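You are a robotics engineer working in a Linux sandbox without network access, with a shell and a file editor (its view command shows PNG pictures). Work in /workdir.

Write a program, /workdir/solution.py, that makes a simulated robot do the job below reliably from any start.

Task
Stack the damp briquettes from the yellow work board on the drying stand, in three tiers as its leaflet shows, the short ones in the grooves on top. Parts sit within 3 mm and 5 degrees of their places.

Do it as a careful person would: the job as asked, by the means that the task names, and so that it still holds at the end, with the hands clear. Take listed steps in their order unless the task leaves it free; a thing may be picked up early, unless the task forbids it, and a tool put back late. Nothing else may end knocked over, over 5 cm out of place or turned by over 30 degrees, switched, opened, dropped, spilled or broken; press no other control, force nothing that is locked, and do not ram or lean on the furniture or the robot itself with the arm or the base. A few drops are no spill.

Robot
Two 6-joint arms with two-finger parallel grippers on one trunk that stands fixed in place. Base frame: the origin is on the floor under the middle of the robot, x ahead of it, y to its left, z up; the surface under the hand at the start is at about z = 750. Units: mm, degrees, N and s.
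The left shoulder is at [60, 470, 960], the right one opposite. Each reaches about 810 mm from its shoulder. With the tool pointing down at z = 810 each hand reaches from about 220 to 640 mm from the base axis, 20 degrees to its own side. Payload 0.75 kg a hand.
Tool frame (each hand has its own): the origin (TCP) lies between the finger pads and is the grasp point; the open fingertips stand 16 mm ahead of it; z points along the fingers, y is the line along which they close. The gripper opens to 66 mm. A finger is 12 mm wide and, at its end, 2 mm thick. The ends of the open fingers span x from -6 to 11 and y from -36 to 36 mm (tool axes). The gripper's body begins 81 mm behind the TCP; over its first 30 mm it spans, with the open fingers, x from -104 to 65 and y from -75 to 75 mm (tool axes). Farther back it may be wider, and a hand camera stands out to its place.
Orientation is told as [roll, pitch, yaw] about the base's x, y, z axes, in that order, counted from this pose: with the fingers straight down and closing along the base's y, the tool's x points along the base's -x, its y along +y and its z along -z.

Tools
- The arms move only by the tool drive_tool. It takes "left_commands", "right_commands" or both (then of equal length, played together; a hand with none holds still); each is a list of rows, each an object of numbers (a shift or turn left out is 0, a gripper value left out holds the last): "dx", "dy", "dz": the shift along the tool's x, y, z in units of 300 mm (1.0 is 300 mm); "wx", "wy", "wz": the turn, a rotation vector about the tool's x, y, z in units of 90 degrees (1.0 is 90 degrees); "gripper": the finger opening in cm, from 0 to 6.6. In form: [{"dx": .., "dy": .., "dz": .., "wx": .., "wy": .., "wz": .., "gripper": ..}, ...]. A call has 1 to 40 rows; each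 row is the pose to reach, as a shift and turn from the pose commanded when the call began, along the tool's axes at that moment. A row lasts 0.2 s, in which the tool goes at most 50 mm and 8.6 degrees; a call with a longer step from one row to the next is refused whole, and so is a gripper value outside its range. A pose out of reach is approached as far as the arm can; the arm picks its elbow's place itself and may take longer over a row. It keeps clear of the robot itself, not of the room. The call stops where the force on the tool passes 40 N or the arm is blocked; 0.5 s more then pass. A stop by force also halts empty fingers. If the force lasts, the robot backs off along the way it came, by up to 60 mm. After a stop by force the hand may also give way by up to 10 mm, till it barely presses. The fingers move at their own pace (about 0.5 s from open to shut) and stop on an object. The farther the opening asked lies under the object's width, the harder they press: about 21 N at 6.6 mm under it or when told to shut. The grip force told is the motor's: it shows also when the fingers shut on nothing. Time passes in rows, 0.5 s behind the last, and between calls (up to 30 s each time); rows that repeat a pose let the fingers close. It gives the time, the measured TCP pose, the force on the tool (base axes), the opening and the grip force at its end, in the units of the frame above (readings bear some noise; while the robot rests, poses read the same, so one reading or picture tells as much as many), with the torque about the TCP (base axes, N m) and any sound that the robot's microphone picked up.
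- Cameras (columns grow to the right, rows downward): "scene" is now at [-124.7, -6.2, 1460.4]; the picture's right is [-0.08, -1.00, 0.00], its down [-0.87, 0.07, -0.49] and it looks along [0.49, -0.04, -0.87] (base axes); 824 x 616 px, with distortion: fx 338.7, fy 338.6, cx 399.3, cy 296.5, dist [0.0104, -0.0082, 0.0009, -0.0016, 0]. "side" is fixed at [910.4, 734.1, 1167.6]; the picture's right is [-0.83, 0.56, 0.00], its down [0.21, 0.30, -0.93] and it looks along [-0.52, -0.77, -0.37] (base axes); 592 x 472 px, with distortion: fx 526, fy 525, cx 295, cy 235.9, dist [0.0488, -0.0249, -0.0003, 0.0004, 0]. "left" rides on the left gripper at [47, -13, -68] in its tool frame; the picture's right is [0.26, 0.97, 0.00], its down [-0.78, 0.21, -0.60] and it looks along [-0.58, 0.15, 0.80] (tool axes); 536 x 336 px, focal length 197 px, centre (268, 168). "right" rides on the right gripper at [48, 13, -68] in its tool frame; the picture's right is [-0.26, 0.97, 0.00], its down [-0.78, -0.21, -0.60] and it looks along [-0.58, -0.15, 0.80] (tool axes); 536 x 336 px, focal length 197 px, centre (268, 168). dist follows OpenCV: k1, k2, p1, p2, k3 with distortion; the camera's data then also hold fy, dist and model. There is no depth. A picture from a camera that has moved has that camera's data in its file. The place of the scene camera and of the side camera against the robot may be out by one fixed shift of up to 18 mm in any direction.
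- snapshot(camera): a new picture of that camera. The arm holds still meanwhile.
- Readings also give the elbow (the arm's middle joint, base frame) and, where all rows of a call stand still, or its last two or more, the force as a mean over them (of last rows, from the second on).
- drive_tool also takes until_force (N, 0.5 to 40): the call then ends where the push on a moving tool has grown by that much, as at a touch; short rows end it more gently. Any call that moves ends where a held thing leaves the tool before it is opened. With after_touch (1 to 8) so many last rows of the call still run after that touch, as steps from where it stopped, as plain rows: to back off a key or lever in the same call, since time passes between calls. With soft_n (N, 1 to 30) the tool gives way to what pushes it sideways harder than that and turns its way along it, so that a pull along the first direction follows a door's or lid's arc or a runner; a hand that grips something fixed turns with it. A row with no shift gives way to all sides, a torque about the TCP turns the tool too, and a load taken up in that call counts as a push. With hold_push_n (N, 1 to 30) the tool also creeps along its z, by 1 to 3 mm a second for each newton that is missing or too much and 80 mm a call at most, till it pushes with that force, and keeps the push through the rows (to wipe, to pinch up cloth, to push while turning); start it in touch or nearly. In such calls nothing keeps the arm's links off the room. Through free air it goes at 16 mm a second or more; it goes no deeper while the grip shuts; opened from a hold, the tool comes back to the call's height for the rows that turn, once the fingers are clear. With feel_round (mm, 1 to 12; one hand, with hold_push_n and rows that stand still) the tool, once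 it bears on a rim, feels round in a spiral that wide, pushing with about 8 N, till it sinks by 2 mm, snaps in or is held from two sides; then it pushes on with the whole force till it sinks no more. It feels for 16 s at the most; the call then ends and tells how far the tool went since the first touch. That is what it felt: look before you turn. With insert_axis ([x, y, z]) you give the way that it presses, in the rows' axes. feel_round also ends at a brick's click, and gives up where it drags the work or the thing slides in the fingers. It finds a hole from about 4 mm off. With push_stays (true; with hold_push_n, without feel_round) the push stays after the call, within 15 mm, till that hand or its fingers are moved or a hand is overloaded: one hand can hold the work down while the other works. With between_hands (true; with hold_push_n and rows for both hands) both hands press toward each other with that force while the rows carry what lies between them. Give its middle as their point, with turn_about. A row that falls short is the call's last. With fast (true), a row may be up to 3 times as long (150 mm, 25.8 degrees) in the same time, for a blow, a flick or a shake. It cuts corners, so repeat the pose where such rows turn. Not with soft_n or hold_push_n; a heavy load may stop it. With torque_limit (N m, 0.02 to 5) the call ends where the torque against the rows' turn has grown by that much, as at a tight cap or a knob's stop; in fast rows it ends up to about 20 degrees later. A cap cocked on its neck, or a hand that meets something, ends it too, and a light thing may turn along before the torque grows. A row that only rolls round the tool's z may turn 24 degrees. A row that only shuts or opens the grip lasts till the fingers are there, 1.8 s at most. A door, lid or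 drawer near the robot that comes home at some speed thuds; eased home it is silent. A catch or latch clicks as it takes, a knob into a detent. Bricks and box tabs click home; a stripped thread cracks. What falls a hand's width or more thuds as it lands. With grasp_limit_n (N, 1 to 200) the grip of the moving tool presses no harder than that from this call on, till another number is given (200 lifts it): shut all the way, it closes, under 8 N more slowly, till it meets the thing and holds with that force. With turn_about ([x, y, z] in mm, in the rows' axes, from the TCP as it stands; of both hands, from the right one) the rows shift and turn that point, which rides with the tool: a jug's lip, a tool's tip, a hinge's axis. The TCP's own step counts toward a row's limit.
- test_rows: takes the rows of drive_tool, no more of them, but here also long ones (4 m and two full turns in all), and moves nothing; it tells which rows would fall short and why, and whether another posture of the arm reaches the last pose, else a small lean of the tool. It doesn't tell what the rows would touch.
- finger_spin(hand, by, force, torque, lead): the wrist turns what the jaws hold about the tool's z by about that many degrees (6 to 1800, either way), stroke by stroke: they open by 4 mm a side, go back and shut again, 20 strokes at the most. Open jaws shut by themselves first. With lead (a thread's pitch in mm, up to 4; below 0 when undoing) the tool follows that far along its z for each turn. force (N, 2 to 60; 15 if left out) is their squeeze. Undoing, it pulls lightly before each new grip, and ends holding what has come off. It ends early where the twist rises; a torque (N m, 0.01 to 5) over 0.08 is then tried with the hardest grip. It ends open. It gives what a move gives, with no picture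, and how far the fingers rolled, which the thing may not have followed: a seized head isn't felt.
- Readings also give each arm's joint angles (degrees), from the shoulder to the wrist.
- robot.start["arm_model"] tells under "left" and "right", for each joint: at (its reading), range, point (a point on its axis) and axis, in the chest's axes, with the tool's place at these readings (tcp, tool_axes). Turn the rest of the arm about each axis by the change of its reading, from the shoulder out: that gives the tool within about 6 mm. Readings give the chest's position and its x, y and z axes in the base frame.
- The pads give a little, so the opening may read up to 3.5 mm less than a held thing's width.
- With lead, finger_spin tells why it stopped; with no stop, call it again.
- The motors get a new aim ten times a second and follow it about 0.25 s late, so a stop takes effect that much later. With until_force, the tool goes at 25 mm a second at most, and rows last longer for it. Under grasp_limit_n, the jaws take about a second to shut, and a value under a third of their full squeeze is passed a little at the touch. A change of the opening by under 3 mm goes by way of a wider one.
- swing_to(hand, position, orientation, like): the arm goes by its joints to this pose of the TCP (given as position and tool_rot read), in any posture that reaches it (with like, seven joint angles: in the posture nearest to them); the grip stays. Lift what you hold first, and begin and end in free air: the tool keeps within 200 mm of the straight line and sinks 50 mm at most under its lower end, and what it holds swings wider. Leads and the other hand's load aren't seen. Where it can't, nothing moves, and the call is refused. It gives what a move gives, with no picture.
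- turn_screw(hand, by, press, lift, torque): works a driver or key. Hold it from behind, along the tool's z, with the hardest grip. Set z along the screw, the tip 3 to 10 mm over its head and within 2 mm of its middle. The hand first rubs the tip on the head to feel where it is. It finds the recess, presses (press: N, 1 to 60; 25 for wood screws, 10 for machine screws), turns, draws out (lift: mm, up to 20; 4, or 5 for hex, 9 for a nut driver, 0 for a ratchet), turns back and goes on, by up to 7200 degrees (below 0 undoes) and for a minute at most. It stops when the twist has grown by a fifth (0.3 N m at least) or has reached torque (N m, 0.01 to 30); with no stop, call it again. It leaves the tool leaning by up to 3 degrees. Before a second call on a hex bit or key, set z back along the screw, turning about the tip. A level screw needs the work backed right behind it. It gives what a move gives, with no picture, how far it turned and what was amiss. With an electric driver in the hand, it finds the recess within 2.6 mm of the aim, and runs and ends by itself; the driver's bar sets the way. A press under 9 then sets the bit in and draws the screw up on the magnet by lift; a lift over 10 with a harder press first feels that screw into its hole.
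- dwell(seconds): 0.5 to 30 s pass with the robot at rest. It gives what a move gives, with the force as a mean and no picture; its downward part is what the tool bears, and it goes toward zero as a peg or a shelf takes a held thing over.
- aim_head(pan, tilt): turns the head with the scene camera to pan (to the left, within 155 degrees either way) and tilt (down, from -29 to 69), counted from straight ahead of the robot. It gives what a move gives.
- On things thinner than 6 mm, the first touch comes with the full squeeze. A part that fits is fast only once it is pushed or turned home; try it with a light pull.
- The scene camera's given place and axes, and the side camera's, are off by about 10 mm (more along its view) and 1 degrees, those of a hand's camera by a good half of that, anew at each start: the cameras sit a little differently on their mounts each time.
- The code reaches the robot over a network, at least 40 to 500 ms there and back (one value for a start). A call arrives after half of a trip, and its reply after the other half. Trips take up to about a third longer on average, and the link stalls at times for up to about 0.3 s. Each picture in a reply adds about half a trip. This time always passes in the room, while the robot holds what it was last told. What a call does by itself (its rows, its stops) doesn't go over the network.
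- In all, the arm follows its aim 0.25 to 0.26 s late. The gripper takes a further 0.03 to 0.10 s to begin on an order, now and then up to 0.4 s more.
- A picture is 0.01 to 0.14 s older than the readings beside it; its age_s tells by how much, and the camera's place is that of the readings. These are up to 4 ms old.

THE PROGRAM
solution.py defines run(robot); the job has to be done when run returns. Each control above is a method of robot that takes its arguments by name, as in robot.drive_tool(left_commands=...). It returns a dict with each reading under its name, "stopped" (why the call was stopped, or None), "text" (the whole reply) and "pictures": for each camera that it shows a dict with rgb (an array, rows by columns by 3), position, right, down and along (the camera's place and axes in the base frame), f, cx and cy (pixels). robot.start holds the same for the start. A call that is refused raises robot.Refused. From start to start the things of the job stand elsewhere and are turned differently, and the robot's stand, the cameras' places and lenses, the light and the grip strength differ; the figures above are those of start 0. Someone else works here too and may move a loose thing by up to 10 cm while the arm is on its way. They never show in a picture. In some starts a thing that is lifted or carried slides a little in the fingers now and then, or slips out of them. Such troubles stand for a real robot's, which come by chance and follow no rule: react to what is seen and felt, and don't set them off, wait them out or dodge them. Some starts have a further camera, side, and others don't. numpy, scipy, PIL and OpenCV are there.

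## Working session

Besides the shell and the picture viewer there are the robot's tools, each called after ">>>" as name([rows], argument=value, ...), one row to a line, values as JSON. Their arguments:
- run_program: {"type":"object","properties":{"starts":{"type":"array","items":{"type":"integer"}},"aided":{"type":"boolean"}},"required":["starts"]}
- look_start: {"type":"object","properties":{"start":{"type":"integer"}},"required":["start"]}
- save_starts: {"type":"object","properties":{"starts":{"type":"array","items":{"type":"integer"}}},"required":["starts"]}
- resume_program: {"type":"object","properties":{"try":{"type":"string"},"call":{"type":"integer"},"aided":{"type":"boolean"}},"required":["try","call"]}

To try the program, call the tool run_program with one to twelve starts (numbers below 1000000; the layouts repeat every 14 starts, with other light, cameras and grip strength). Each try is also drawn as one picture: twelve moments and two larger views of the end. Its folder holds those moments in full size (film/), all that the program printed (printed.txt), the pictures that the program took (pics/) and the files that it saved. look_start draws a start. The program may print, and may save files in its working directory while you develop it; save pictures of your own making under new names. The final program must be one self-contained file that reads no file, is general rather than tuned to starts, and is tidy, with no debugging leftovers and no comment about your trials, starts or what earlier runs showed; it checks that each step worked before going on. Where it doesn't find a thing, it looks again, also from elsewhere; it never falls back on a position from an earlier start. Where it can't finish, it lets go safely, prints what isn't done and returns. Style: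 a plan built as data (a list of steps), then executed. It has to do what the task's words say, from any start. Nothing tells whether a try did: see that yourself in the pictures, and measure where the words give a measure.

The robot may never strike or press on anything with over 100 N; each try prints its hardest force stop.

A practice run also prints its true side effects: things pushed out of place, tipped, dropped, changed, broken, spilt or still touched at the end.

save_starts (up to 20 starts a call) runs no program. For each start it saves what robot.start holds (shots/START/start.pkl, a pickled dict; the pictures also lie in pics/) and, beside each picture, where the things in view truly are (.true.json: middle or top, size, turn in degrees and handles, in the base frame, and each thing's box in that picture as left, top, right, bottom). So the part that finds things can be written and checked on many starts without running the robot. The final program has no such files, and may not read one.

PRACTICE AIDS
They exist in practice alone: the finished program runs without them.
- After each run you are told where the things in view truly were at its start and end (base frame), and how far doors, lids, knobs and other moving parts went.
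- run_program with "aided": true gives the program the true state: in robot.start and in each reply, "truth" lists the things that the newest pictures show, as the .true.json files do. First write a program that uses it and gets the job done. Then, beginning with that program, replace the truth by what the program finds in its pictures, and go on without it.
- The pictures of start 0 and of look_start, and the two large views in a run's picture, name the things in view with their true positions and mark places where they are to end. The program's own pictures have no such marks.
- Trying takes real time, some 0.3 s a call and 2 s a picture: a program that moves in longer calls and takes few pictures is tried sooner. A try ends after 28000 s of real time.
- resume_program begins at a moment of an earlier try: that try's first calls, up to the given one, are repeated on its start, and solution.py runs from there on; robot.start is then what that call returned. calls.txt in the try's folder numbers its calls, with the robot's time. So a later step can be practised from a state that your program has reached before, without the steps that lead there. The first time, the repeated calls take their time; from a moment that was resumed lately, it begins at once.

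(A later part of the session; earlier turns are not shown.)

```bash
cd /workdir && cat src/f_plan.py
```

```text
# ---------------------------------------------------------------- ways to hold a part

# The tool's pose in the part's frame and the fingers' widths, shut and open. Only a firm grip will do for stacking.
Grip = namedtuple("Grip", "pose width opening cost firm", defaults=[True])
PITCHES, ROLLS = range(-60, 61, 15), (0, -12, 12)
RELEASE_ROOM = 8.0                                 # how far the fingers open to let go
GRAZE = {BOARD: 2.2, TABLE: 2.2, RAIL: 2, LONG: 6, SHORT: 6}     # a finger may be aimed so far into these: they or it give


def grip_pose(point, axes, ahead):
    """The tool with the middle line of its fingers through a point, which lies so far ahead of the TCP."""
    return pose(point, axes @ DOWN) @ pose((-3.8, 0, -ahead))


def side_grips(shifts, cost=0.0):
    """Grips round a briquette. The shallower ones let the hand lean farther sideways, and so reach farther."""
    styles = [(roll, pitch, ahead, opening, extra + abs(roll) / 20) for roll in ROLLS for pitch in PITCHES
              for ahead, opening, extra in ((5, 48, 0), (9, 45, 1), (13, 42, 4))]
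    styles += [(side * roll, pitch, ahead, 41, extra) for side in (-1, 1) for pitch in range(-24, 25, 6)
               for roll, ahead, extra in ((10, 15, 12), (10, 17, 15), (6.5, 17.5, 16))]
    return [Grip(grip_pose(X * shift, turn(X, roll) @ turn(Y, pitch), ahead), 2 * RADIUS, opening,
                 cost + (pitch / 50) ** 2 + (shift / (17 if ahead < 15 else 8)) ** 2 + extra, ahead < 15)
            for shift in shifts for roll, pitch, ahead, opening, extra in styles]


def end_grips():
    """Grips on the two ends of a short briquette."""
    return [Grip(grip_pose(0 * X, turn(X, roll) @ turn(Z, 90), 6), 52, OPEN, 0) for roll in ROLLS]


def beam_grips():
    """Grips on a rail's beam: flat on a tooth, or, to reach farther, leaning on two edges in a notch."""
    flat = [Grip(grip_pose((shift, 0, 52), turn(Y, pitch), ahead), 14, opening, (pitch / 50) ** 2 + (shift / 35) ** 2 + extra)
            for shift in (-NOTCH_PITCH, 0, NOTCH_PITCH) for pitch in PITCHES
            for ahead, opening, extra in ((3, 32, 0), (7, 23, 4))]
    return flat + [Grip(grip_pose((shift, 0, 51), turn(X, roll) @ turn(Y, pitch), 2), 17.5, 40, 4 + (pitch / 50) ** 2, False)
                   for shift in (-NOTCH_PITCH / 2, NOTCH_PITCH / 2) for pitch in PITCHES[1:-1] for roll in (-36, 36)]


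def leg_grips():
    """Grips on a rail's leg from under the beam. With these a rail can be turned about its length."""
    return [Grip(grip_pose((PEG_AT, -np.sign(lean) * 3, 20), turn(X, lean) @ turn(Z, spin), 6), 26, 42, 8, False)
            for lean in (-135, -115, -90, -55, -45, 45, 55, 90, 115, 135) for spin in (-90, 90)]


GRIPS = {LONG: side_grips((-30, -15, 0, 15, 30)),
         SHORT: end_grips() + side_grips((0,), 3),
         RAIL: beam_grips() + leg_grips()}

# A briquette has twelve flat sides and must come to rest on one, so these turns leave it as it is. The first two, a rail.
TURNS = np.array([turned(Z, flip) @ turned(X, roll) for roll in (0, -30, 30, -60, 60) for flip in (0, 180)])
GROOVE_ROLL = 15     # rolled by half a side, a short one bears on its neighbours' edges and does not wedge them apart

# ---------------------------------------------------------------- keeping clear of things

FINGER_POINTS = np.vstack([np.linspace(s.corners[:4], s.corners[4:], 5).reshape(-1, 3) for s in FINGERS[1].solids[:2]]
                          + [[(x, y, z) for x in (-25, 22) for y in (10, 34) for z in (-55, -75)]])
HAND_BALLS = np.array([(x, y, -96, 19) for x in (-16, 16) for y in (-58, -29, 0, 29, 58)]
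                      + [(-83, 0, -108, 29), (-50, 0, -112, 25), (52, 0, -75, 26), (0, 0, -135, 36), (0, 0, -180, 42)])


def finger_points(tools, openings):
    points = FINGER_POINTS + Y * np.asarray(openings)[..., None, None] / 2
    return apply(tools, np.concatenate([points, points * (1, -1, 1)], -2))


def arm_balls(arm, joints):
    """Middles and radii of balls that cover the gripper's body and the arm, for each posture."""
    shoulder, elbow, wrist, _, _, tool = arm.calibration.links(joints)
    limbs = [np.linspace(a[:, :3, 3], b[:, :3, 3], 9, axis=1)[:, 1:] for a, b in ((shoulder, elbow), (elbow, wrist))]
    return np.concatenate([apply(tool, HAND_BALLS[:, :3]), *limbs], 1), np.r_[HAND_BALLS[:, 3], np.full(16, 36)]


def least_gaps(points, bodies, radii=0.0):
    """For each row of points, the least gap."""
    radii = np.broadcast_to(radii, points.shape[:2]).ravel()
    return gaps(points.reshape(-1, 3), bodies, radii, enough=25.0).reshape(points.shape[:2]).min(1)


def hand_points(arm, joints, opening):
    """Points on the fingers and on what they hold, for each posture."""
    tools = arm.calibration.forward(joints)
    held = [] if arm.held is None else [apply(tools @ arm.in_hand, arm.held.shape.probes)]
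    return np.concatenate([finger_points(tools, opening)] + held, 1)


def clearance(arm, joints, opening, bodies):
    """For each posture, how far the arm and what it holds are from these bodies."""
    middles, radii = arm_balls(arm, joints)
    return np.minimum(least_gaps(hand_points(arm, joints, opening), bodies), least_gaps(middles, bodies, radii))


def room_below(part, bodies):
    """How far a part could sink before it meets something."""
    drops, others = np.arange(0, 400, 0.5), [b for b in bodies if b is not part]
    return drops[np.argmax(least_gaps(apply(shifted(part.pose, -np.outer(drops, Z)), part.shape.probes), others) < 0)]


def strain(arm, joints):
    """How awkward postures are: endless beyond the joints' ranges."""
    _, _, elbow, roll, pitch, spin = np.moveaxis(joints, -1, 0)
    spare = arm.linkage.spare(joints)
    cost = (np.maximum(58 - elbow, 0) / 18) ** 2 + (np.maximum(35 - pitch, 0) / 12) ** 2
    cost += (np.maximum(8 - spare, 0) / 4) ** 2 + (roll / 70) ** 2 + (spin / 150) ** 2
    return np.where((spare > 1) & (elbow > STRAIGHTEST + 3) & (pitch > 14) & (np.abs(roll) < 110), cost, np.inf)


def squint(arm, tools):
    """How poorly the hand's camera looks down on the work from these poses."""
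    return (np.maximum(np.degrees(np.arccos(-(tools @ arm.mount)[:, 2, 2])) - 40, 0) / 12) ** 2


def wariness(arm, tools):
    """How much these poses resemble those that led to trouble."""
    scale = np.array([40, 40, 40, 30, 30, 30])
    return sum(3 * np.exp(-((step_between(T, tools) / scale) ** 2).sum(-1)) for T in arm.mishaps if len(tools))


def crowding(arm, tools, openings, bodies):
    """How cramped it is to come to each pose along the fingers. These may graze the ground or a loose part."""
    count, tools = len(tools), (tools[:, None] @ pose(np.outer([0, -12, -30, -60], Z))).reshape(-1, 4, 4)
    middles, radii = arm_balls(arm, arm.calibration.solve(tools))
    gap = least_gaps(middles, bodies, radii).reshape(count, -1).min(1)
    cost = np.where(gap > 4, np.maximum(14 - gap, 0) / 5, np.inf)
    points = finger_points(tools, np.repeat(openings, 4)).reshape(count, -1, 3)
    leasts = [-GRAZE.get(b.shape, -1) if b.place is None else 1 for b in bodies]
    for least in sorted(set(leasts)):
        left = np.isfinite(cost)
        gap = least_gaps(points[left], [b for b, its in zip(bodies, leasts) if its == least])
        cost[left] += np.where(gap > least, 0.6 * np.maximum(4 - gap, 0), np.inf)
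    return cost


def detours(arm, goal):
    """Pairs of postures to go by on the way to the goal: first straight above both ends, then anywhere near them."""
    def raised(joints, height):
        return arm.calibration.solve(shifted(arm.calibration.forward(joints), height * Z)) if height else joints

    for up, down in sorted(itertools.product((0, 30, 60, 100, 150, 210), repeat=2), key=sum):
        yield raised(arm.joints, up), raised(goal, down)
    rng = np.random.default_rng(0)
    for share in np.linspace(0.3, 1, 200):
        aside = rng.normal((0, -15, 0, 0, 10, 0), (15, 10, 10, 0, 10, 0), (2, 6)) * share * rng.integers(2, size=(2, 1))
        yield np.array([arm.joints, goal]) + aside


def route(arm, goal, bodies, opening, margin=14.0):
    """Postures that lead clear of everything to the goal posture, as low as may be."""
    best, best_lack = None, 6.0
    for first, second in detours(arm, goal):
        corners = np.array([arm.joints, first, second, goal])
        spare = arm.linkage.spare(corners)
        if corners[1:3, 4].min() < 10 or corners[1:3, 2].min() < STRAIGHTEST - 2 or spare.min() < min(3, *spare[::3]):
            continue
        path = arm.linkage.divide(corners, 18, 6)
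        gap, moves = clearance(arm, path, opening, bodies), np.diff(hand_points(arm, path, opening), axis=0)
        gone = np.r_[0, np.linalg.norm(moves, axis=-1).max(1).cumsum()]
        lack = (np.minimum(margin, np.minimum(gap[0] + gone / 8, gap[-1] + (gone[-1] - gone) / 8)) - gap).max()
        if lack < 1.5:
            return corners[1:]
        if lack < best_lack:
            best, best_lack = corners[1:], lack
    if best is None:
        raise Trouble(f"the {arm.name} arm has no free way")
    return best


def viewpoint(arm, point, distance, bodies):
    """An easy posture, well clear of everything, in which the hand's camera sees a point from about that distance."""
    aside = unit(np.cross(Z, arm.linkage.shoulder - point))
    leans, yaws, extras = np.mgrid[0:50:5, -90:91:30, 0:161:40].reshape(3, -1)
    tools = pose(point) @ turned(aside, leans) @ turned(Z, yaws) @ pose(np.outer(distance + extras, Z), DOWN)
    joints = arm.calibration.solve(tools)
    cost = strain(arm, joints) + (leans / 25) ** 2 + extras / 15
    cost[clearance(arm, joints, OPEN, bodies) < 24] = np.inf
    if not np.isfinite(cost.min()):
        raise Trouble(f"the {arm.name} hand's camera cannot be brought there")
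    return joints[cost.argmin()]


# ---------------------------------------------------------------- choosing part, hand, grip and stopovers

Hold = namedtuple("Hold", "arm grip turn target")     # the tool is at the target's pose @ turn @ grip.pose
STOPOVER_COST = 4.0


class Options:
    """What it costs to have each hand, with each grip and turn, at each of some resting poses."""

    def __init__(self, targets, ways, bodies, most_roll):
        self.targets, self.ways, self.bodies = targets, ways, bodies
        in_groove = any(t.shape is SHORT and t.place is not None for t in targets)
        self.turns = turned(X, GROOVE_ROLL * in_groove) @ TURNS[:2 + 4 * int(most_roll / 25)]
        self.grips = self.turns @ np.array([grip.pose for _, grip in ways])[:, None]
        self.openings = np.array([grip.opening for _, grip in ways])
        own = np.zeros(self.grips.shape[:2]) + np.array([grip.cost / 2 for _, grip in ways])[:, None]
        if most_roll:
            roll = np.degrees(np.arctan2(self.grips[..., 1, 2], -self.grips[..., 2, 2]))
            lowest = finger_points(self.grips, self.openings[:, None])[..., 2].min(-1)
            own += np.where((np.abs(roll) < most_roll) & (lowest > -RADIUS - GRAZE[BOARD]), (roll / 25) ** 2, np.inf)
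        self.cost = np.tile(own, (len(targets), 1, 1))
        self.cost[np.outer([t.place is not None for t in targets], [not grip.firm for _, grip in ways]) > 0] = np.inf
        for arm in {arm for arm, _ in ways}:
            its = np.isfinite(own) & self.ways_of(arm)
            for cost, target in zip(self.cost, targets):
                tools = target.pose @ self.grips[its]
                awkward = strain(arm, arm.calibration.solve(tools))
                cost[its] += wariness(arm, tools) + (awkward if target.place is None else 2 * awkward + squint(arm, tools))
        self.known, self.best = np.zeros(self.cost.shape, bool), self.cost.min(2)

    def ways_of(self, arm):
        return np.array([[a is arm] for a, _ in self.ways])

    def hold(self, target, way):
        return Hold(*self.ways[way], self.turns[self.cost[target, way].argmin()], self.targets[target])

    def confirm(self, target, way):
        """Whether the cost of a way is final. If not, add what it costs to get the hand in, also for the next best."""
        arm, body, cost, known = self.ways[way][0], self.targets[target], self.cost[target], self.known[target]
        if known[way, cost[way].argmin()]:
            return True
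        rank = np.where(self.ways_of(arm) & ~known, cost, np.inf)
        rank[way] -= 1000
        some = np.unravel_index(np.argsort(rank, axis=None)[:min(30, np.isfinite(rank).sum())], rank.shape)
        cost[some] += crowding(arm, body.pose @ self.grips[some], self.openings[some[0]],
                               [b for b in self.bodies if b is not body])
        known[some], self.best[target] = True, cost.min(1)
        return False


def cheapest_chain(sources, spots, places):
    """The holds of the cheapest way from a source to a place, with up to two stopovers, and its cost."""
    for _ in range(2000):
        to_go, onward = [places.best.min(0)], []
        for _ in range(2 if spots.targets else 0):
            onward.append((spots.best + to_go[-1]).min(1) + STOPOVER_COST)
            to_go.append(np.minimum(to_go[-1], (spots.best + onward[-1][:, None]).min(0)))
        totals = sources.best + to_go[-1]
        if not np.isfinite(totals.min()):
            break
        source, way = np.unravel_index(totals.argmin(), totals.shape)
        chain = [(sources, source, way)]
        for level in reversed(range(len(onward))):
            if to_go[level + 1][way] < to_go[level][way]:
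                spot = (spots.best[:, way] + onward[level]).argmin()
                chain.append((spots, spot, way))
                way = (spots.best[spot] + to_go[level]).argmin()
                chain.append((spots, spot, way))
        chain.append((places, places.best[:, way].argmin(), way))
        if all(options.confirm(target, way) for options, target, way in chain[-1:] + chain[:-1]):
            return [options.hold(target, way) for options, target, way in chain], totals.min()
    return None, np.inf


def free_spots(world, shape, bodies, lying=False):
    """Poses on the board where a part may be set down for a while."""
    x, y = BOARD_HALF - (25, 45)
    grid = np.mgrid[-x:x:9j, -y:y:15j, 0:1].reshape(3, -1).T
    stances = [pose(RADIUS * Z)] if shape is not RAIL else [ON_FEET, ON_SIDE] if lying else [ON_FEET]
    stances = [turned(Z, angle) @ T for T in stances for angle in range(0, 360 if T is ON_SIDE else 180, 30)]
    poses = (world.board.pose @ pose(grid)[:, None] @ np.array(stances)).reshape(-1, 4, 4)
    if shape is RAIL:
        poses = poses[world.over_board(apply(poses, shape.hull.corners), -8).all(1)]
    others = [b for b in bodies if b.shape not in (BOARD, TABLE)]
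    poses = poses[least_gaps(apply(poses, shape.probes[::3]), others) > 20]
    return [Body(shape, T) for T in poses]


def plan_transfer(world, arms, parts, targets, bodies):
    """The holds by which one of these parts gets to one of these targets, or None. A held part starts from the hand."""
    shape, holder = parts[0].shape, next((arm for arm in arms if arm.held is parts[0]), None)
    ways, rolls = [(arm, grip) for arm in arms for grip in GRIPS[shape]], shape is not RAIL
    if holder is not None:
        firm = holder.grip_used.firm or (holder.grip_used.firm is not None and holder.width < 14.5)
        ways.append((holder, Grip(inverse(holder.in_hand), holder.width, holder.width + RELEASE_ROOM, 0, firm)))
    sources = Options(parts, ways, bodies, 55 * rolls)
    if holder is not None:
        sources.best[0] = np.r_[np.full(len(ways) - 1, np.inf), 0]
        sources.known[:] = True
    bodies = [b for b in bodies if len(parts) > 1 or b is not parts[0]]
    ends = Options(targets, ways, bodies, 35 * rolls)
    chain, cost = cheapest_chain(sources, Options([], ways, bodies, 0), ends)
    if cost > STOPOVER_COST + 3:
        spots = free_spots(world, shape, bodies, lying=not all(map(upright, parts)))
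        chain, _ = cheapest_chain(sources, Options(spots, ways, bodies, 33 * rolls), ends)
    if chain is None and holder is not None:     # it sits so badly in the hand that it is let go a little above the board
        spots = [Body(shape, shifted(spot.pose, 7 * Z)) for spot in free_spots(world, shape, bodies, lying=True)]
        chain, _ = cheapest_chain(sources, Options(spots, ways, bodies, 33 * rolls), ends)
    return chain
```

```bash
cd /workdir && cat src/g_job.py
```

```text
# ---------------------------------------------------------------- the plan (places in the stand's frame)

Step = namedtuple("Step", "name shape places")


def tier(k):
    return [pose((x * NOTCH_PITCH, 0, FIRST_TIER + k * TIER + RADIUS), turn(Z, 90)) for x in (-1.5, -0.5, 0.5, 1.5)]


def rails(k):
    return [pose((0, y * RAIL_GAP, FIRST_TIER + k * TIER)) for y in (-0.5, 0.5)]


def grooves(*numbers):
    rise = np.sqrt(2) * RADIUS * (1 + 1 / np.cos(np.radians(GROOVE_ROLL))) - NOTCH_PITCH / 2
    return [shifted(tier(2)[k], (NOTCH_PITCH / 2, 0, rise)) for k in numbers]


PLAN = [Step("first tier", LONG, tier(0)),
        Step("first pair of rails", RAIL, rails(0)),
        Step("second tier", LONG, tier(1)),
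        Step("second pair of rails", RAIL, rails(1)),
        Step("third tier", LONG, tier(2)),
        Step("middle groove", SHORT, grooves(1)),
        Step("outer grooves", SHORT, grooves(0, 2))]

# ---------------------------------------------------------------- carrying it out

PARKING = {"left": pose((260, 620, 1080), DOWN), "right": pose((240, -620, 1100), DOWN)}
HEAD = dict(pan=5, tilt=54)
PATIENCE = 11                                               # transfers in a row that may go without a part more stacked
SQUEEZE = {LONG: 16, SHORT: 16, RAIL: 200}                  # N; the damp ones are held gently
ROUGH = np.array([1.2, 1.2, 1.5, 2.0, 2.0, 1.5])            # tolerances: mm along x, y, z and degrees about them
FINE = np.array([0.5, 0.5, 0.9, 0.8, 0.8, 0.4])
BLOCKED, TWISTED = 11.0, 10.0                               # mm that a hand may fall short, degrees that a part may turn in it
CLEARANCE = {LONG: 1.6, SHORT: 2.0, RAIL: 1.0}              # parts are lined up this high, clear of what is below
SEATED = {LONG: (3.6, 3.5, 4), SHORT: (2.8, 4.5, 4), RAIL: (4, 4, 4)}     # the misfit that a part may show at first sight
CENTRED = 1.6                                               # mm that a long one may be off when it is measured closely
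DISTURBED = (3.2, 4.5, 5)                                   # the misfit at which a stacked briquette is laid anew


def misfit(part, place):
    """How far a part is from a place: mm sideways, mm in height and degrees. It may lie either way round."""
    off = inverse(place) @ part.pose
    cosine = abs(off[0, 0]) if part.shape is not RAIL else min(abs(off[0, 0]), off[2, 2])
    return np.array([size(off[:2, 3]), abs(off[2, 3]), np.degrees(np.arccos(min(cosine, 1)))])


def level_of(part):
    """The height of a briquette's middle or of a rail's beam."""
    return part.at[2] + TIER * (part.shape is RAIL)


class Job:
    def __init__(self, robot):
        self.robot, self.world, self.eye, self.carried = robot, None, None, None
        self.arms = [Arm(robot, name) for name in PARKING]

    # ------------------------------------------------------------ looking

    def scene_view(self):
        view = View(self.robot.snapshot(camera="scene")["pictures"]["scene"])
        view.pose = view.pose if self.eye is None else self.eye
        return view

    def survey(self):
        for arm in self.arms:
            self.park(arm)
        self.world.survey(self.scene_view(), held=[arm.held for arm in self.arms])

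    def look(self, arm, spans, view=None):
        """Fit what is near the hand to a picture of its camera, which also tells where the hand truly is."""
        view = view or arm.snapshot()
        if not (self.match(arm, view, spans, 1) or self.match(arm, view, (30, 10, 4), 4)):
            raise Trouble(f"the {arm.name} hand's picture does not show what was expected")
        if arm.held is not None and (arm.grain is None or arm.grain.has_moved(view)):
            self.find_in_hand(arm, view)
        return view

    def match(self, arm, view, spans, leeway):
        """Tells whether the picture shows, on the whole, what is expected. Only then is it believed."""
        world, tool, fingers = self.world, arm.tool, arm.fingers()
        near = [p for p in world.parts if size(p.at - tool[:3, 3]) < 240 and p is not arm.held]
        wanted = [world.stand, world.board] + world.give_slack(near)
        before, view.pose, world.board.slack = [body.pose for body in wanted], tool @ arm.mount, FLAT / 4
        step, doubt = fit(view, world.bodies + fingers, wanted, arm.calibration.tool_doubt(arm.joints) * leeway, tool,
                          fingers + [p for p in world.parts if p is arm.held], spans)
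        world.board.slack = None
        credit = sum((body.support - 0.6) * body.seen for body in wanted if body is world.stand or body.place is not None)
        matched = credit + max((world.board.support - 0.6) * world.board.seen, -5) > -6
        for body, T in zip(wanted, before):
            if not matched or body.support < 0.5:
                body.pose = T
        if matched:
            arm.calibration.correct(arm.joints, step, doubt)
        if arm.held is not None:
            arm.held.pose = arm.tool @ arm.in_hand
        return matched

    def find_in_hand(self, arm, view):
        """See how the held part sits between the fingers. If it has shifted there, seek it farther afield."""
        part, bodies, firm = arm.held, self.world.bodies + arm.fingers(), arm.grip_used.firm
        start, (closing, tcp) = part.pose, inverse(arm.in_hand)[:3, 1::2].T
        view.pose, part.pivot = arm.tool @ arm.mount, pose(tcp * (part.shape is RAIL))
        part.slack = np.r_[2.5 - 2.1 * np.abs(closing), (0.8 if firm else 3) + 2.2 * np.abs(closing)]
        part.slack[3] *= 1 if part.shape is RAIL else 0.001
        fit(view, bodies, [part], spans=(10, 5, 4))
        if part.support < 0.7:
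            moves = [np.zeros(6)] + [np.r_[way * mm, 0 * X] for way in (np.cross(closing, Z), Z) for mm in (-12, -6, 6, 12)]
            if abs(closing[0]) < 0.5:
                moves += [np.r_[0 * X, closing * degrees] for degrees in (-30, -20, -10, 10, 20, 30)]
            if part.shape is RAIL and not firm:
                moves += [np.r_[0 * X, X * degrees] for degrees in (-36, -24, -12, 12, 24, 36)]
            rivals = [Body(part.shape, start @ part.pivot @ step_pose(move) @ inverse(part.pivot)) for move in moves]
            for rival in rivals:
                rival.pivot, rival.slack = part.pivot, part.slack * (1.5 if firm else 2.5)
            choose(view, bodies, part, rivals, (20, 10, 5, 4), lead=8)
        if part.shape is SHORT:
            clear = part.support > (0.55 if size(part.at - start[:3, 3]) < 3 else 0.72) and part.seen > 42
        else:
            clear = part.support > 0.45 and part.seen > 12
        if not clear:
            part.pose = start
        arm.in_hand = inverse(arm.tool) @ part.pose
        arm.grain = Grain(view, part, arm.fingers()) if clear and part.shape is SHORT else None

    @staticmethod
    def in_doubt(arm):
        """Whether it is unclear how the part sits in the hand. Over the stack, a short one hardly has an outline."""
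        part = arm.held
        return arm.grain is None if part.shape is SHORT else (part.support - 0.45) * part.seen < -3

    def identify(self, arm, view, part):
        """Make sure from close by whether a briquette is long or short, or whether a rail stands or lies."""
        rivals = [Body(RAIL, T) for T in part.twins] if part.shape is RAIL else [
            Body(shape, part.pose @ pose(X * mm)) for shape in (LONG, SHORT) for mm in (-15.5, 15.5)]
        if rivals and not self.world.on_stand(part):
            choose(view, self.world.bodies + arm.fingers(), part, self.world.give_slack(rivals), (22, 8, 4), lead=5)

    def peek(self, point):
        """Look at a point from close by, with the camera of the nearer hand."""
        arm = min(self.arms, key=lambda a: size(a.linkage.shoulder - point))
        self.clear_way_for(arm)
        self.go(arm, viewpoint(arm, point, 160, self.world.bodies), OPEN)
        return arm, self.look(arm, (14, 6, 4))

    def search(self, shape):
        """Look over the work area with the hands' cameras till one more loose part of this shape is found."""
        world, known = self.world, len(self.world.loose(shape))
        doubtful = [p.at for p in world.loose() if shape is not RAIL and world.missing(p.shape) < 0]
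        grid = [(x, y, 30) for y in (0, 230, -230, -420) for x in (60, 230, -110)]
        for point in world.last_seen[shape][-1:] + doubtful + list(apply(world.board.pose, grid)):
            try:
                arm, view = self.peek(point)
            except Trouble:
                continue
            for part in [p for p in world.loose() if p.shape is not RAIL and p.seen > 30]:
                self.identify(arm, view, part)
            if len(world.loose(shape)) <= known:
                world.add_new(view, arm.fingers())
            if len(world.loose(shape)) > known:
                return
        if not world.loose(shape):
            raise Trouble(f"no further {shape.name} is to be seen")

    def calibrate(self, arm):
        """Find the camera on the hand by the fingers' outline, and the hand in the world by the stand."""
        world, good = self.world, 0
        for distance, opening in ((190, OPEN), (120, 36), (240, 50), (160, OPEN), (200, 36), (140, 50)):
            self.go(arm, viewpoint(arm, world.stand.at, distance, world.bodies), opening)
            view, fingers = arm.snapshot(), arm.fingers()
            fit(view, fingers, fingers, np.diag([5, 5, 5, 0.4, 0.4, 0.4]) ** 2 / (1 + 3 * good), spans=(45, 14, 6, 4))
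            if sum(finger.support for finger in fingers) < 1.35:
                continue
            arm.mount = inverse(arm.tool) @ view.pose
            if not good:
                arm.calibration = Calibration(arm.linkage)
                view.pose, doubt = arm.tool @ arm.mount, arm.calibration.tool_doubt(arm.joints)
                arm.calibration.correct(arm.joints, align(view, world.bodies + arm.fingers(), doubt, arm.tool), doubt)
            matched = self.match(arm, view, (14, 6, 4), 1)
            good = good + 1 if matched and world.stand.seen > 100 and world.stand.support > 0.7 else 0
            if good == 2:
                return self.park(arm)
        raise Trouble(f"the {arm.name} hand's camera does not find the stand")

    # ------------------------------------------------------------ moving

    def go(self, arm, joints, opening=None):
        obstacles = [b for b in self.world.bodies if b is not arm.held]
        arm.travel(route(arm, joints, obstacles, max(arm.width, opening or 0)), opening)

    def park(self, arm):
        joints = arm.linkage.solve(PARKING[arm.name])
        if np.abs(arm.joints - joints).max() > 5:
            self.go(arm, joints)

    def clear_way_for(self, arm):
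        for other in self.arms:
            if other is not arm:
                self.park(other)

    def get_ready(self):
        for arm in self.arms:
            here = arm.linkage.forward(arm.joints)
            above = shifted(here, Z * max(PARKING[arm.name][2, 3] - here[2, 3], 0))
            arm.travel([arm.linkage.solve(T, 30) for T in (above, PARKING[arm.name])], OPEN)
            arm.take_aim()
        self.robot.aim_head(**HEAD)
        view = self.scene_view()
        self.world, self.eye = World(view), view.pose
        for arm in self.arms:
            self.calibrate(arm)

    def take(self, hold):
        """Look at a part from above, close in, grip it, lift it and see how it sits in the hand."""
        world, arm, grip, part = self.world, hold.arm, hold.grip, hold.target
        shape, stance = part.shape, upright(part)

        def tool(back):
            return part.pose @ hold.turn @ grip.pose @ pose(-back * Z)

        self.clear_way_for(arm)
        self.go(arm, arm.calibration.solve(tool(75)), grip.opening)
        for back, spans in ((34, (22, 8, 4)), (3, (10, 5, 4))):
            view = self.look(arm, spans)
            if back > 30:
                self.identify(arm, view, part)
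            if not world.borne_out(part):
                world.forget(part)
                world.mirages.append(part.at)
            if part not in world.parts or part.shape is not shape or upright(part) != stance:
                raise Trouble(f"the {shape.name} is not where it seemed to be")
            arm.glide(tool(back))
            if size(step_between(arm.tool, tool(back))[:3]) > BLOCKED:
                arm.glide(arm.tool @ pose(-50 * Z), free=False)
                raise Trouble(f"something is in the way of the hand that reaches for the {shape.name}")
        arm.settle(tool(0), ROUGH)
        arm.grip(0, SQUEEZE[shape])
        if abs(arm.width - grip.width + 1) > (4 if grip.firm else 7):
            arm.grip(grip.opening)
            arm.glide(tool(60))
            raise Trouble(f"the fingers did not close properly on the {shape.name}")
        arm.held, arm.in_hand, arm.grip_used, arm.grain = part, inverse(grip.pose), grip, None
        self.carried, part.twins = part, []
        arm.glide(shifted(arm.tool, 30 * Z))
        self.look(arm, (14, 6, 4))
        if self.in_doubt(arm):
            self.go(arm, arm.calibration.solve(shifted(arm.tool, 50 * Z)))
            self.look(arm, (14, 6, 4))

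    def put(self, hold):
        """Bring the held part over its target, line it up by eye, lower it, let go and see how it sits."""
        arm, part, target, planned = hold.arm, hold.arm.held, hold.target, hold.arm.in_hand
        on_pegs = part.shape is RAIL and target.place is not None
        last, tolerance = 19.0 if on_pegs else CLEARANCE[part.shape], ROUGH if target.place is None else FINE

        def tool(above):
            return shifted(target.pose, above * Z) @ hold.turn @ inverse(arm.in_hand)

        def look(spans):
            self.look(arm, spans)
            if target.place is not None and self.in_doubt(arm):
                arm.grip_used = arm.grip_used._replace(firm=None)
                raise Slid(f"it is not clear how the {part.shape.name} sits in the hand")
            if size(step_between(planned, arm.in_hand)[3:]) > TWISTED:
                raise Slid(f"the {part.shape.name} has turned in the hand")

        self.go(arm, arm.calibration.solve(tool(last + 28)))
        look((12, 5, 4))
        arm.glide(tool(last + 4))
        for leeway in np.linspace(1.4, 2.6, 7):
            arm.settle(tool(last), tolerance)
            look((6, 4))
            if (np.abs(step_between(arm.tool, tool(last))) > leeway * tolerance).any():
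                continue
            if not on_pegs:
                break
            arm.glide(tool(-3), pace=6, free=False)
            self.look(arm, (10, 5, 4))
            if (misfit(part, target.pose) < (2.5, 2.5, 2)).all():
                break
            arm.glide(tool(last + 4), free=False)
        else:
            raise Trouble(f"the {part.shape.name} could not be brought home")
        self.release(arm)
        view = self.look(arm, (10, 5, 4))
        if target.place is not None:
            self.check_seat(arm, view, part, target)

    def check_seat(self, arm, view, part, target):
        """Count a part as stacked if it is seen in its place. A long one is measured again, as resting in its notches."""
        seated = self.world.borne_out(part) and (misfit(part, target.pose) < SEATED[part.shape]).all()
        if seated and part.shape is not SHORT:
            part.pose, part.place = target.pose, target.place
        if seated and part.shape is LONG:
            fit(view, self.world.bodies + arm.fingers(), self.world.give_slack([part]), spans=(10, 5, 4))
            seated = misfit(part, target.pose)[0] < CENTRED
        part.place = target.place if seated else None
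        if not seated:
            raise Trouble(f"the {part.shape.name} does not sit in its place")

    def release(self, arm):
        part, arm.held, self.carried = arm.held, None, None
        part.pose = part.pose if part.shape is RAIL else shifted(levelled(part.pose), -CLEARANCE[part.shape] * Z)
        if not self.world.on_stand(part):
            part.pose = shifted(part.pose, -room_below(part, self.world.bodies) * Z)
        arm.grip(arm.width + RELEASE_ROOM)
        arm.glide(arm.tool @ pose(-40 * Z))

    # ------------------------------------------------------------ the steps

    def open_places(self, step):
        places = [Body(step.shape, self.world.stand.pose @ place, place) for place in step.places]
        return [p for p in places if not any(part.place is p.place for part in self.world.parts)]

    def plan(self, parts, targets, bodies=None):
        return plan_transfer(self.world, self.arms, parts, targets, bodies or self.world.bodies)

    def carry(self, chain, targets):
        """Do the first stage of a chain. Where to put the part is decided anew once it is seen in the hand."""
        if chain is not None and self.carried is None:
            self.attempt(self.take, chain[0])
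            chain = self.plan([self.carried], targets)
        if chain is None:
            raise Trouble(f"no hand can bring the {targets[0].shape.name} there")
        self.attempt(self.put, chain[1])

    @staticmethod
    def attempt(action, hold):
        """Take or put. If that fails, the same hold is less likely to be chosen again."""
        try:
            action(hold)
        except Trouble as trouble:
            if not isinstance(trouble, Slid):
                hold.arm.mishaps.append(hold.target.pose @ hold.turn @ hold.grip.pose)
            raise

    def make_room(self, parts, places):
        """Set aside a loose part that is in the way of those that are wanted."""
        world = self.world
        chain = self.plan(parts, places, [b for b in world.bodies if b not in world.loose()])
        if chain is None:
            raise Trouble(f"no hand reaches a {parts[0].shape.name}")

        def hindrance(body):
            return sum(min(crowding(h.arm, (h.target.pose @ h.turn @ h.grip.pose)[None], [h.grip.opening], [body])[0], 50)
                       + max(22 - gaps(apply(h.target.pose, h.target.shape.probes), [body]).min(), 0) for h in chain)

        blocker = max((p for p in world.loose() if p is not chain[0].target), key=hindrance, default=None)
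        spots = [s for s in free_spots(world, blocker.shape, world.bodies)[::5] if not hindrance(s)] if blocker else []
        if not spots:
            raise Trouble(f"there is no room to handle a {parts[0].shape.name}")
        self.carry(self.plan([blocker], spots), spots)

    def transfer(self, step):
        """Bring one part to a place of the step, or at least nearer to that."""
        world, targets = self.world, self.open_places(step)
        if self.carried is None and world.missing(RAIL) > 0:     # an unseen rail would easily be knocked over
            self.search(RAIL)
        astray = [self.carried] if self.carried else sorted(filter(world.on_stand, world.loose()), key=level_of)[-1:]
        if astray and astray[0].shape is not step.shape:
            targets = free_spots(world, astray[0].shape, world.bodies)
        elif not world.loose(step.shape):
            self.search(step.shape)
        parts = astray or world.loose(step.shape)
        chain = self.plan(parts, targets)
        if chain is None and not astray:
            self.peek(parts[0].at)
            chain = self.plan(parts, targets)
        if chain is None and not astray:
            self.make_room(parts, targets)
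        else:
            self.carry(chain, targets)

    def inspect(self):
        """An uncovered briquette that was seen out of its place loses that, and so do the short ones on it."""
        stacked = [p for p in self.world.parts if p.place is not None]
        top = max((level_of(p) for p in stacked if p.shape is not SHORT), default=0)
        for part in [p for p in stacked if p.shape is not RAIL and level_of(p) > top - 10 and p.seen > 25]:
            if part.place is not None and (misfit(part, self.world.stand.pose @ part.place) > DISTURBED).any():
                print(f"a {part.shape.name} has been pushed out of its place")
                for other in stacked:
                    if other is part or (size(other.at - part.at) < 45 and other.at[2] > part.at[2] + 10):
                        other.place = None

    def note_loss(self):
        """If the carried part has left the hand, it is expected straight below on the stand, or sought anew."""
        part, world = self.carried, self.world
        if part is not None and all(arm.held is None for arm in self.arms):
            part.pose, self.carried = shifted(part.pose, -room_below(part, world.bodies) * Z), None
            if not world.on_stand(part):
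                world.forget(part)

    def to_do(self):
        return [step for step in PLAN if self.world is None or self.open_places(step)]

    def stack(self):
        """Work on the first step with an open place, till there is none. Give up when that gets nowhere."""
        most = idle = troubles = 0
        while steps := self.to_do():
            try:
                if self.carried is None or troubles % 3 == 2:
                    self.survey()
                self.transfer(steps[0])
                troubles = 0
            except (Trouble, self.robot.Refused) as trouble:
                print(f"{steps[0].name}: {trouble}")
                self.note_loss()
                troubles += 1
            self.inspect()
            stacked = len(self.world.parts) - len(self.world.loose())
            most, idle = max(most, stacked), 0 if stacked > most else idle + 1
            if idle > PATIENCE:
                raise Trouble(f"the {steps[0].name} makes no headway")

    def set_down(self, arm):
        """Put the held part on a free spot of the board, or else on whatever is straight below it."""
        for _ in range(3):
            with contextlib.suppress(Trouble):
                if arm.held is not None:
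                    spots = free_spots(self.world, arm.held.shape, self.world.bodies)
                    self.carry(self.plan([arm.held], spots), spots)
        if arm.held is not None:
            arm.glide(shifted(arm.tool, (3 - room_below(arm.held, self.world.bodies)) * Z), free=False)
            self.release(arm)

    def finish(self):
        """Set down what is still held, and take the hands away."""
        for arm in self.arms if self.world else ():
            for action in (self.set_down, self.park):
                try:
                    action(arm)
                except (Trouble, self.robot.Refused) as trouble:
                    print(trouble)


def run(robot):
    job = Job(robot)
    try:
        job.get_ready()
        job.stack()
    except Exception as trouble:
        print(f"Stopped: {trouble}.")
    job.finish()
    left = ", ".join(step.name for step in job.to_do())
    print(f"Not done: {left}." if left else "All briquettes are stacked.")
```

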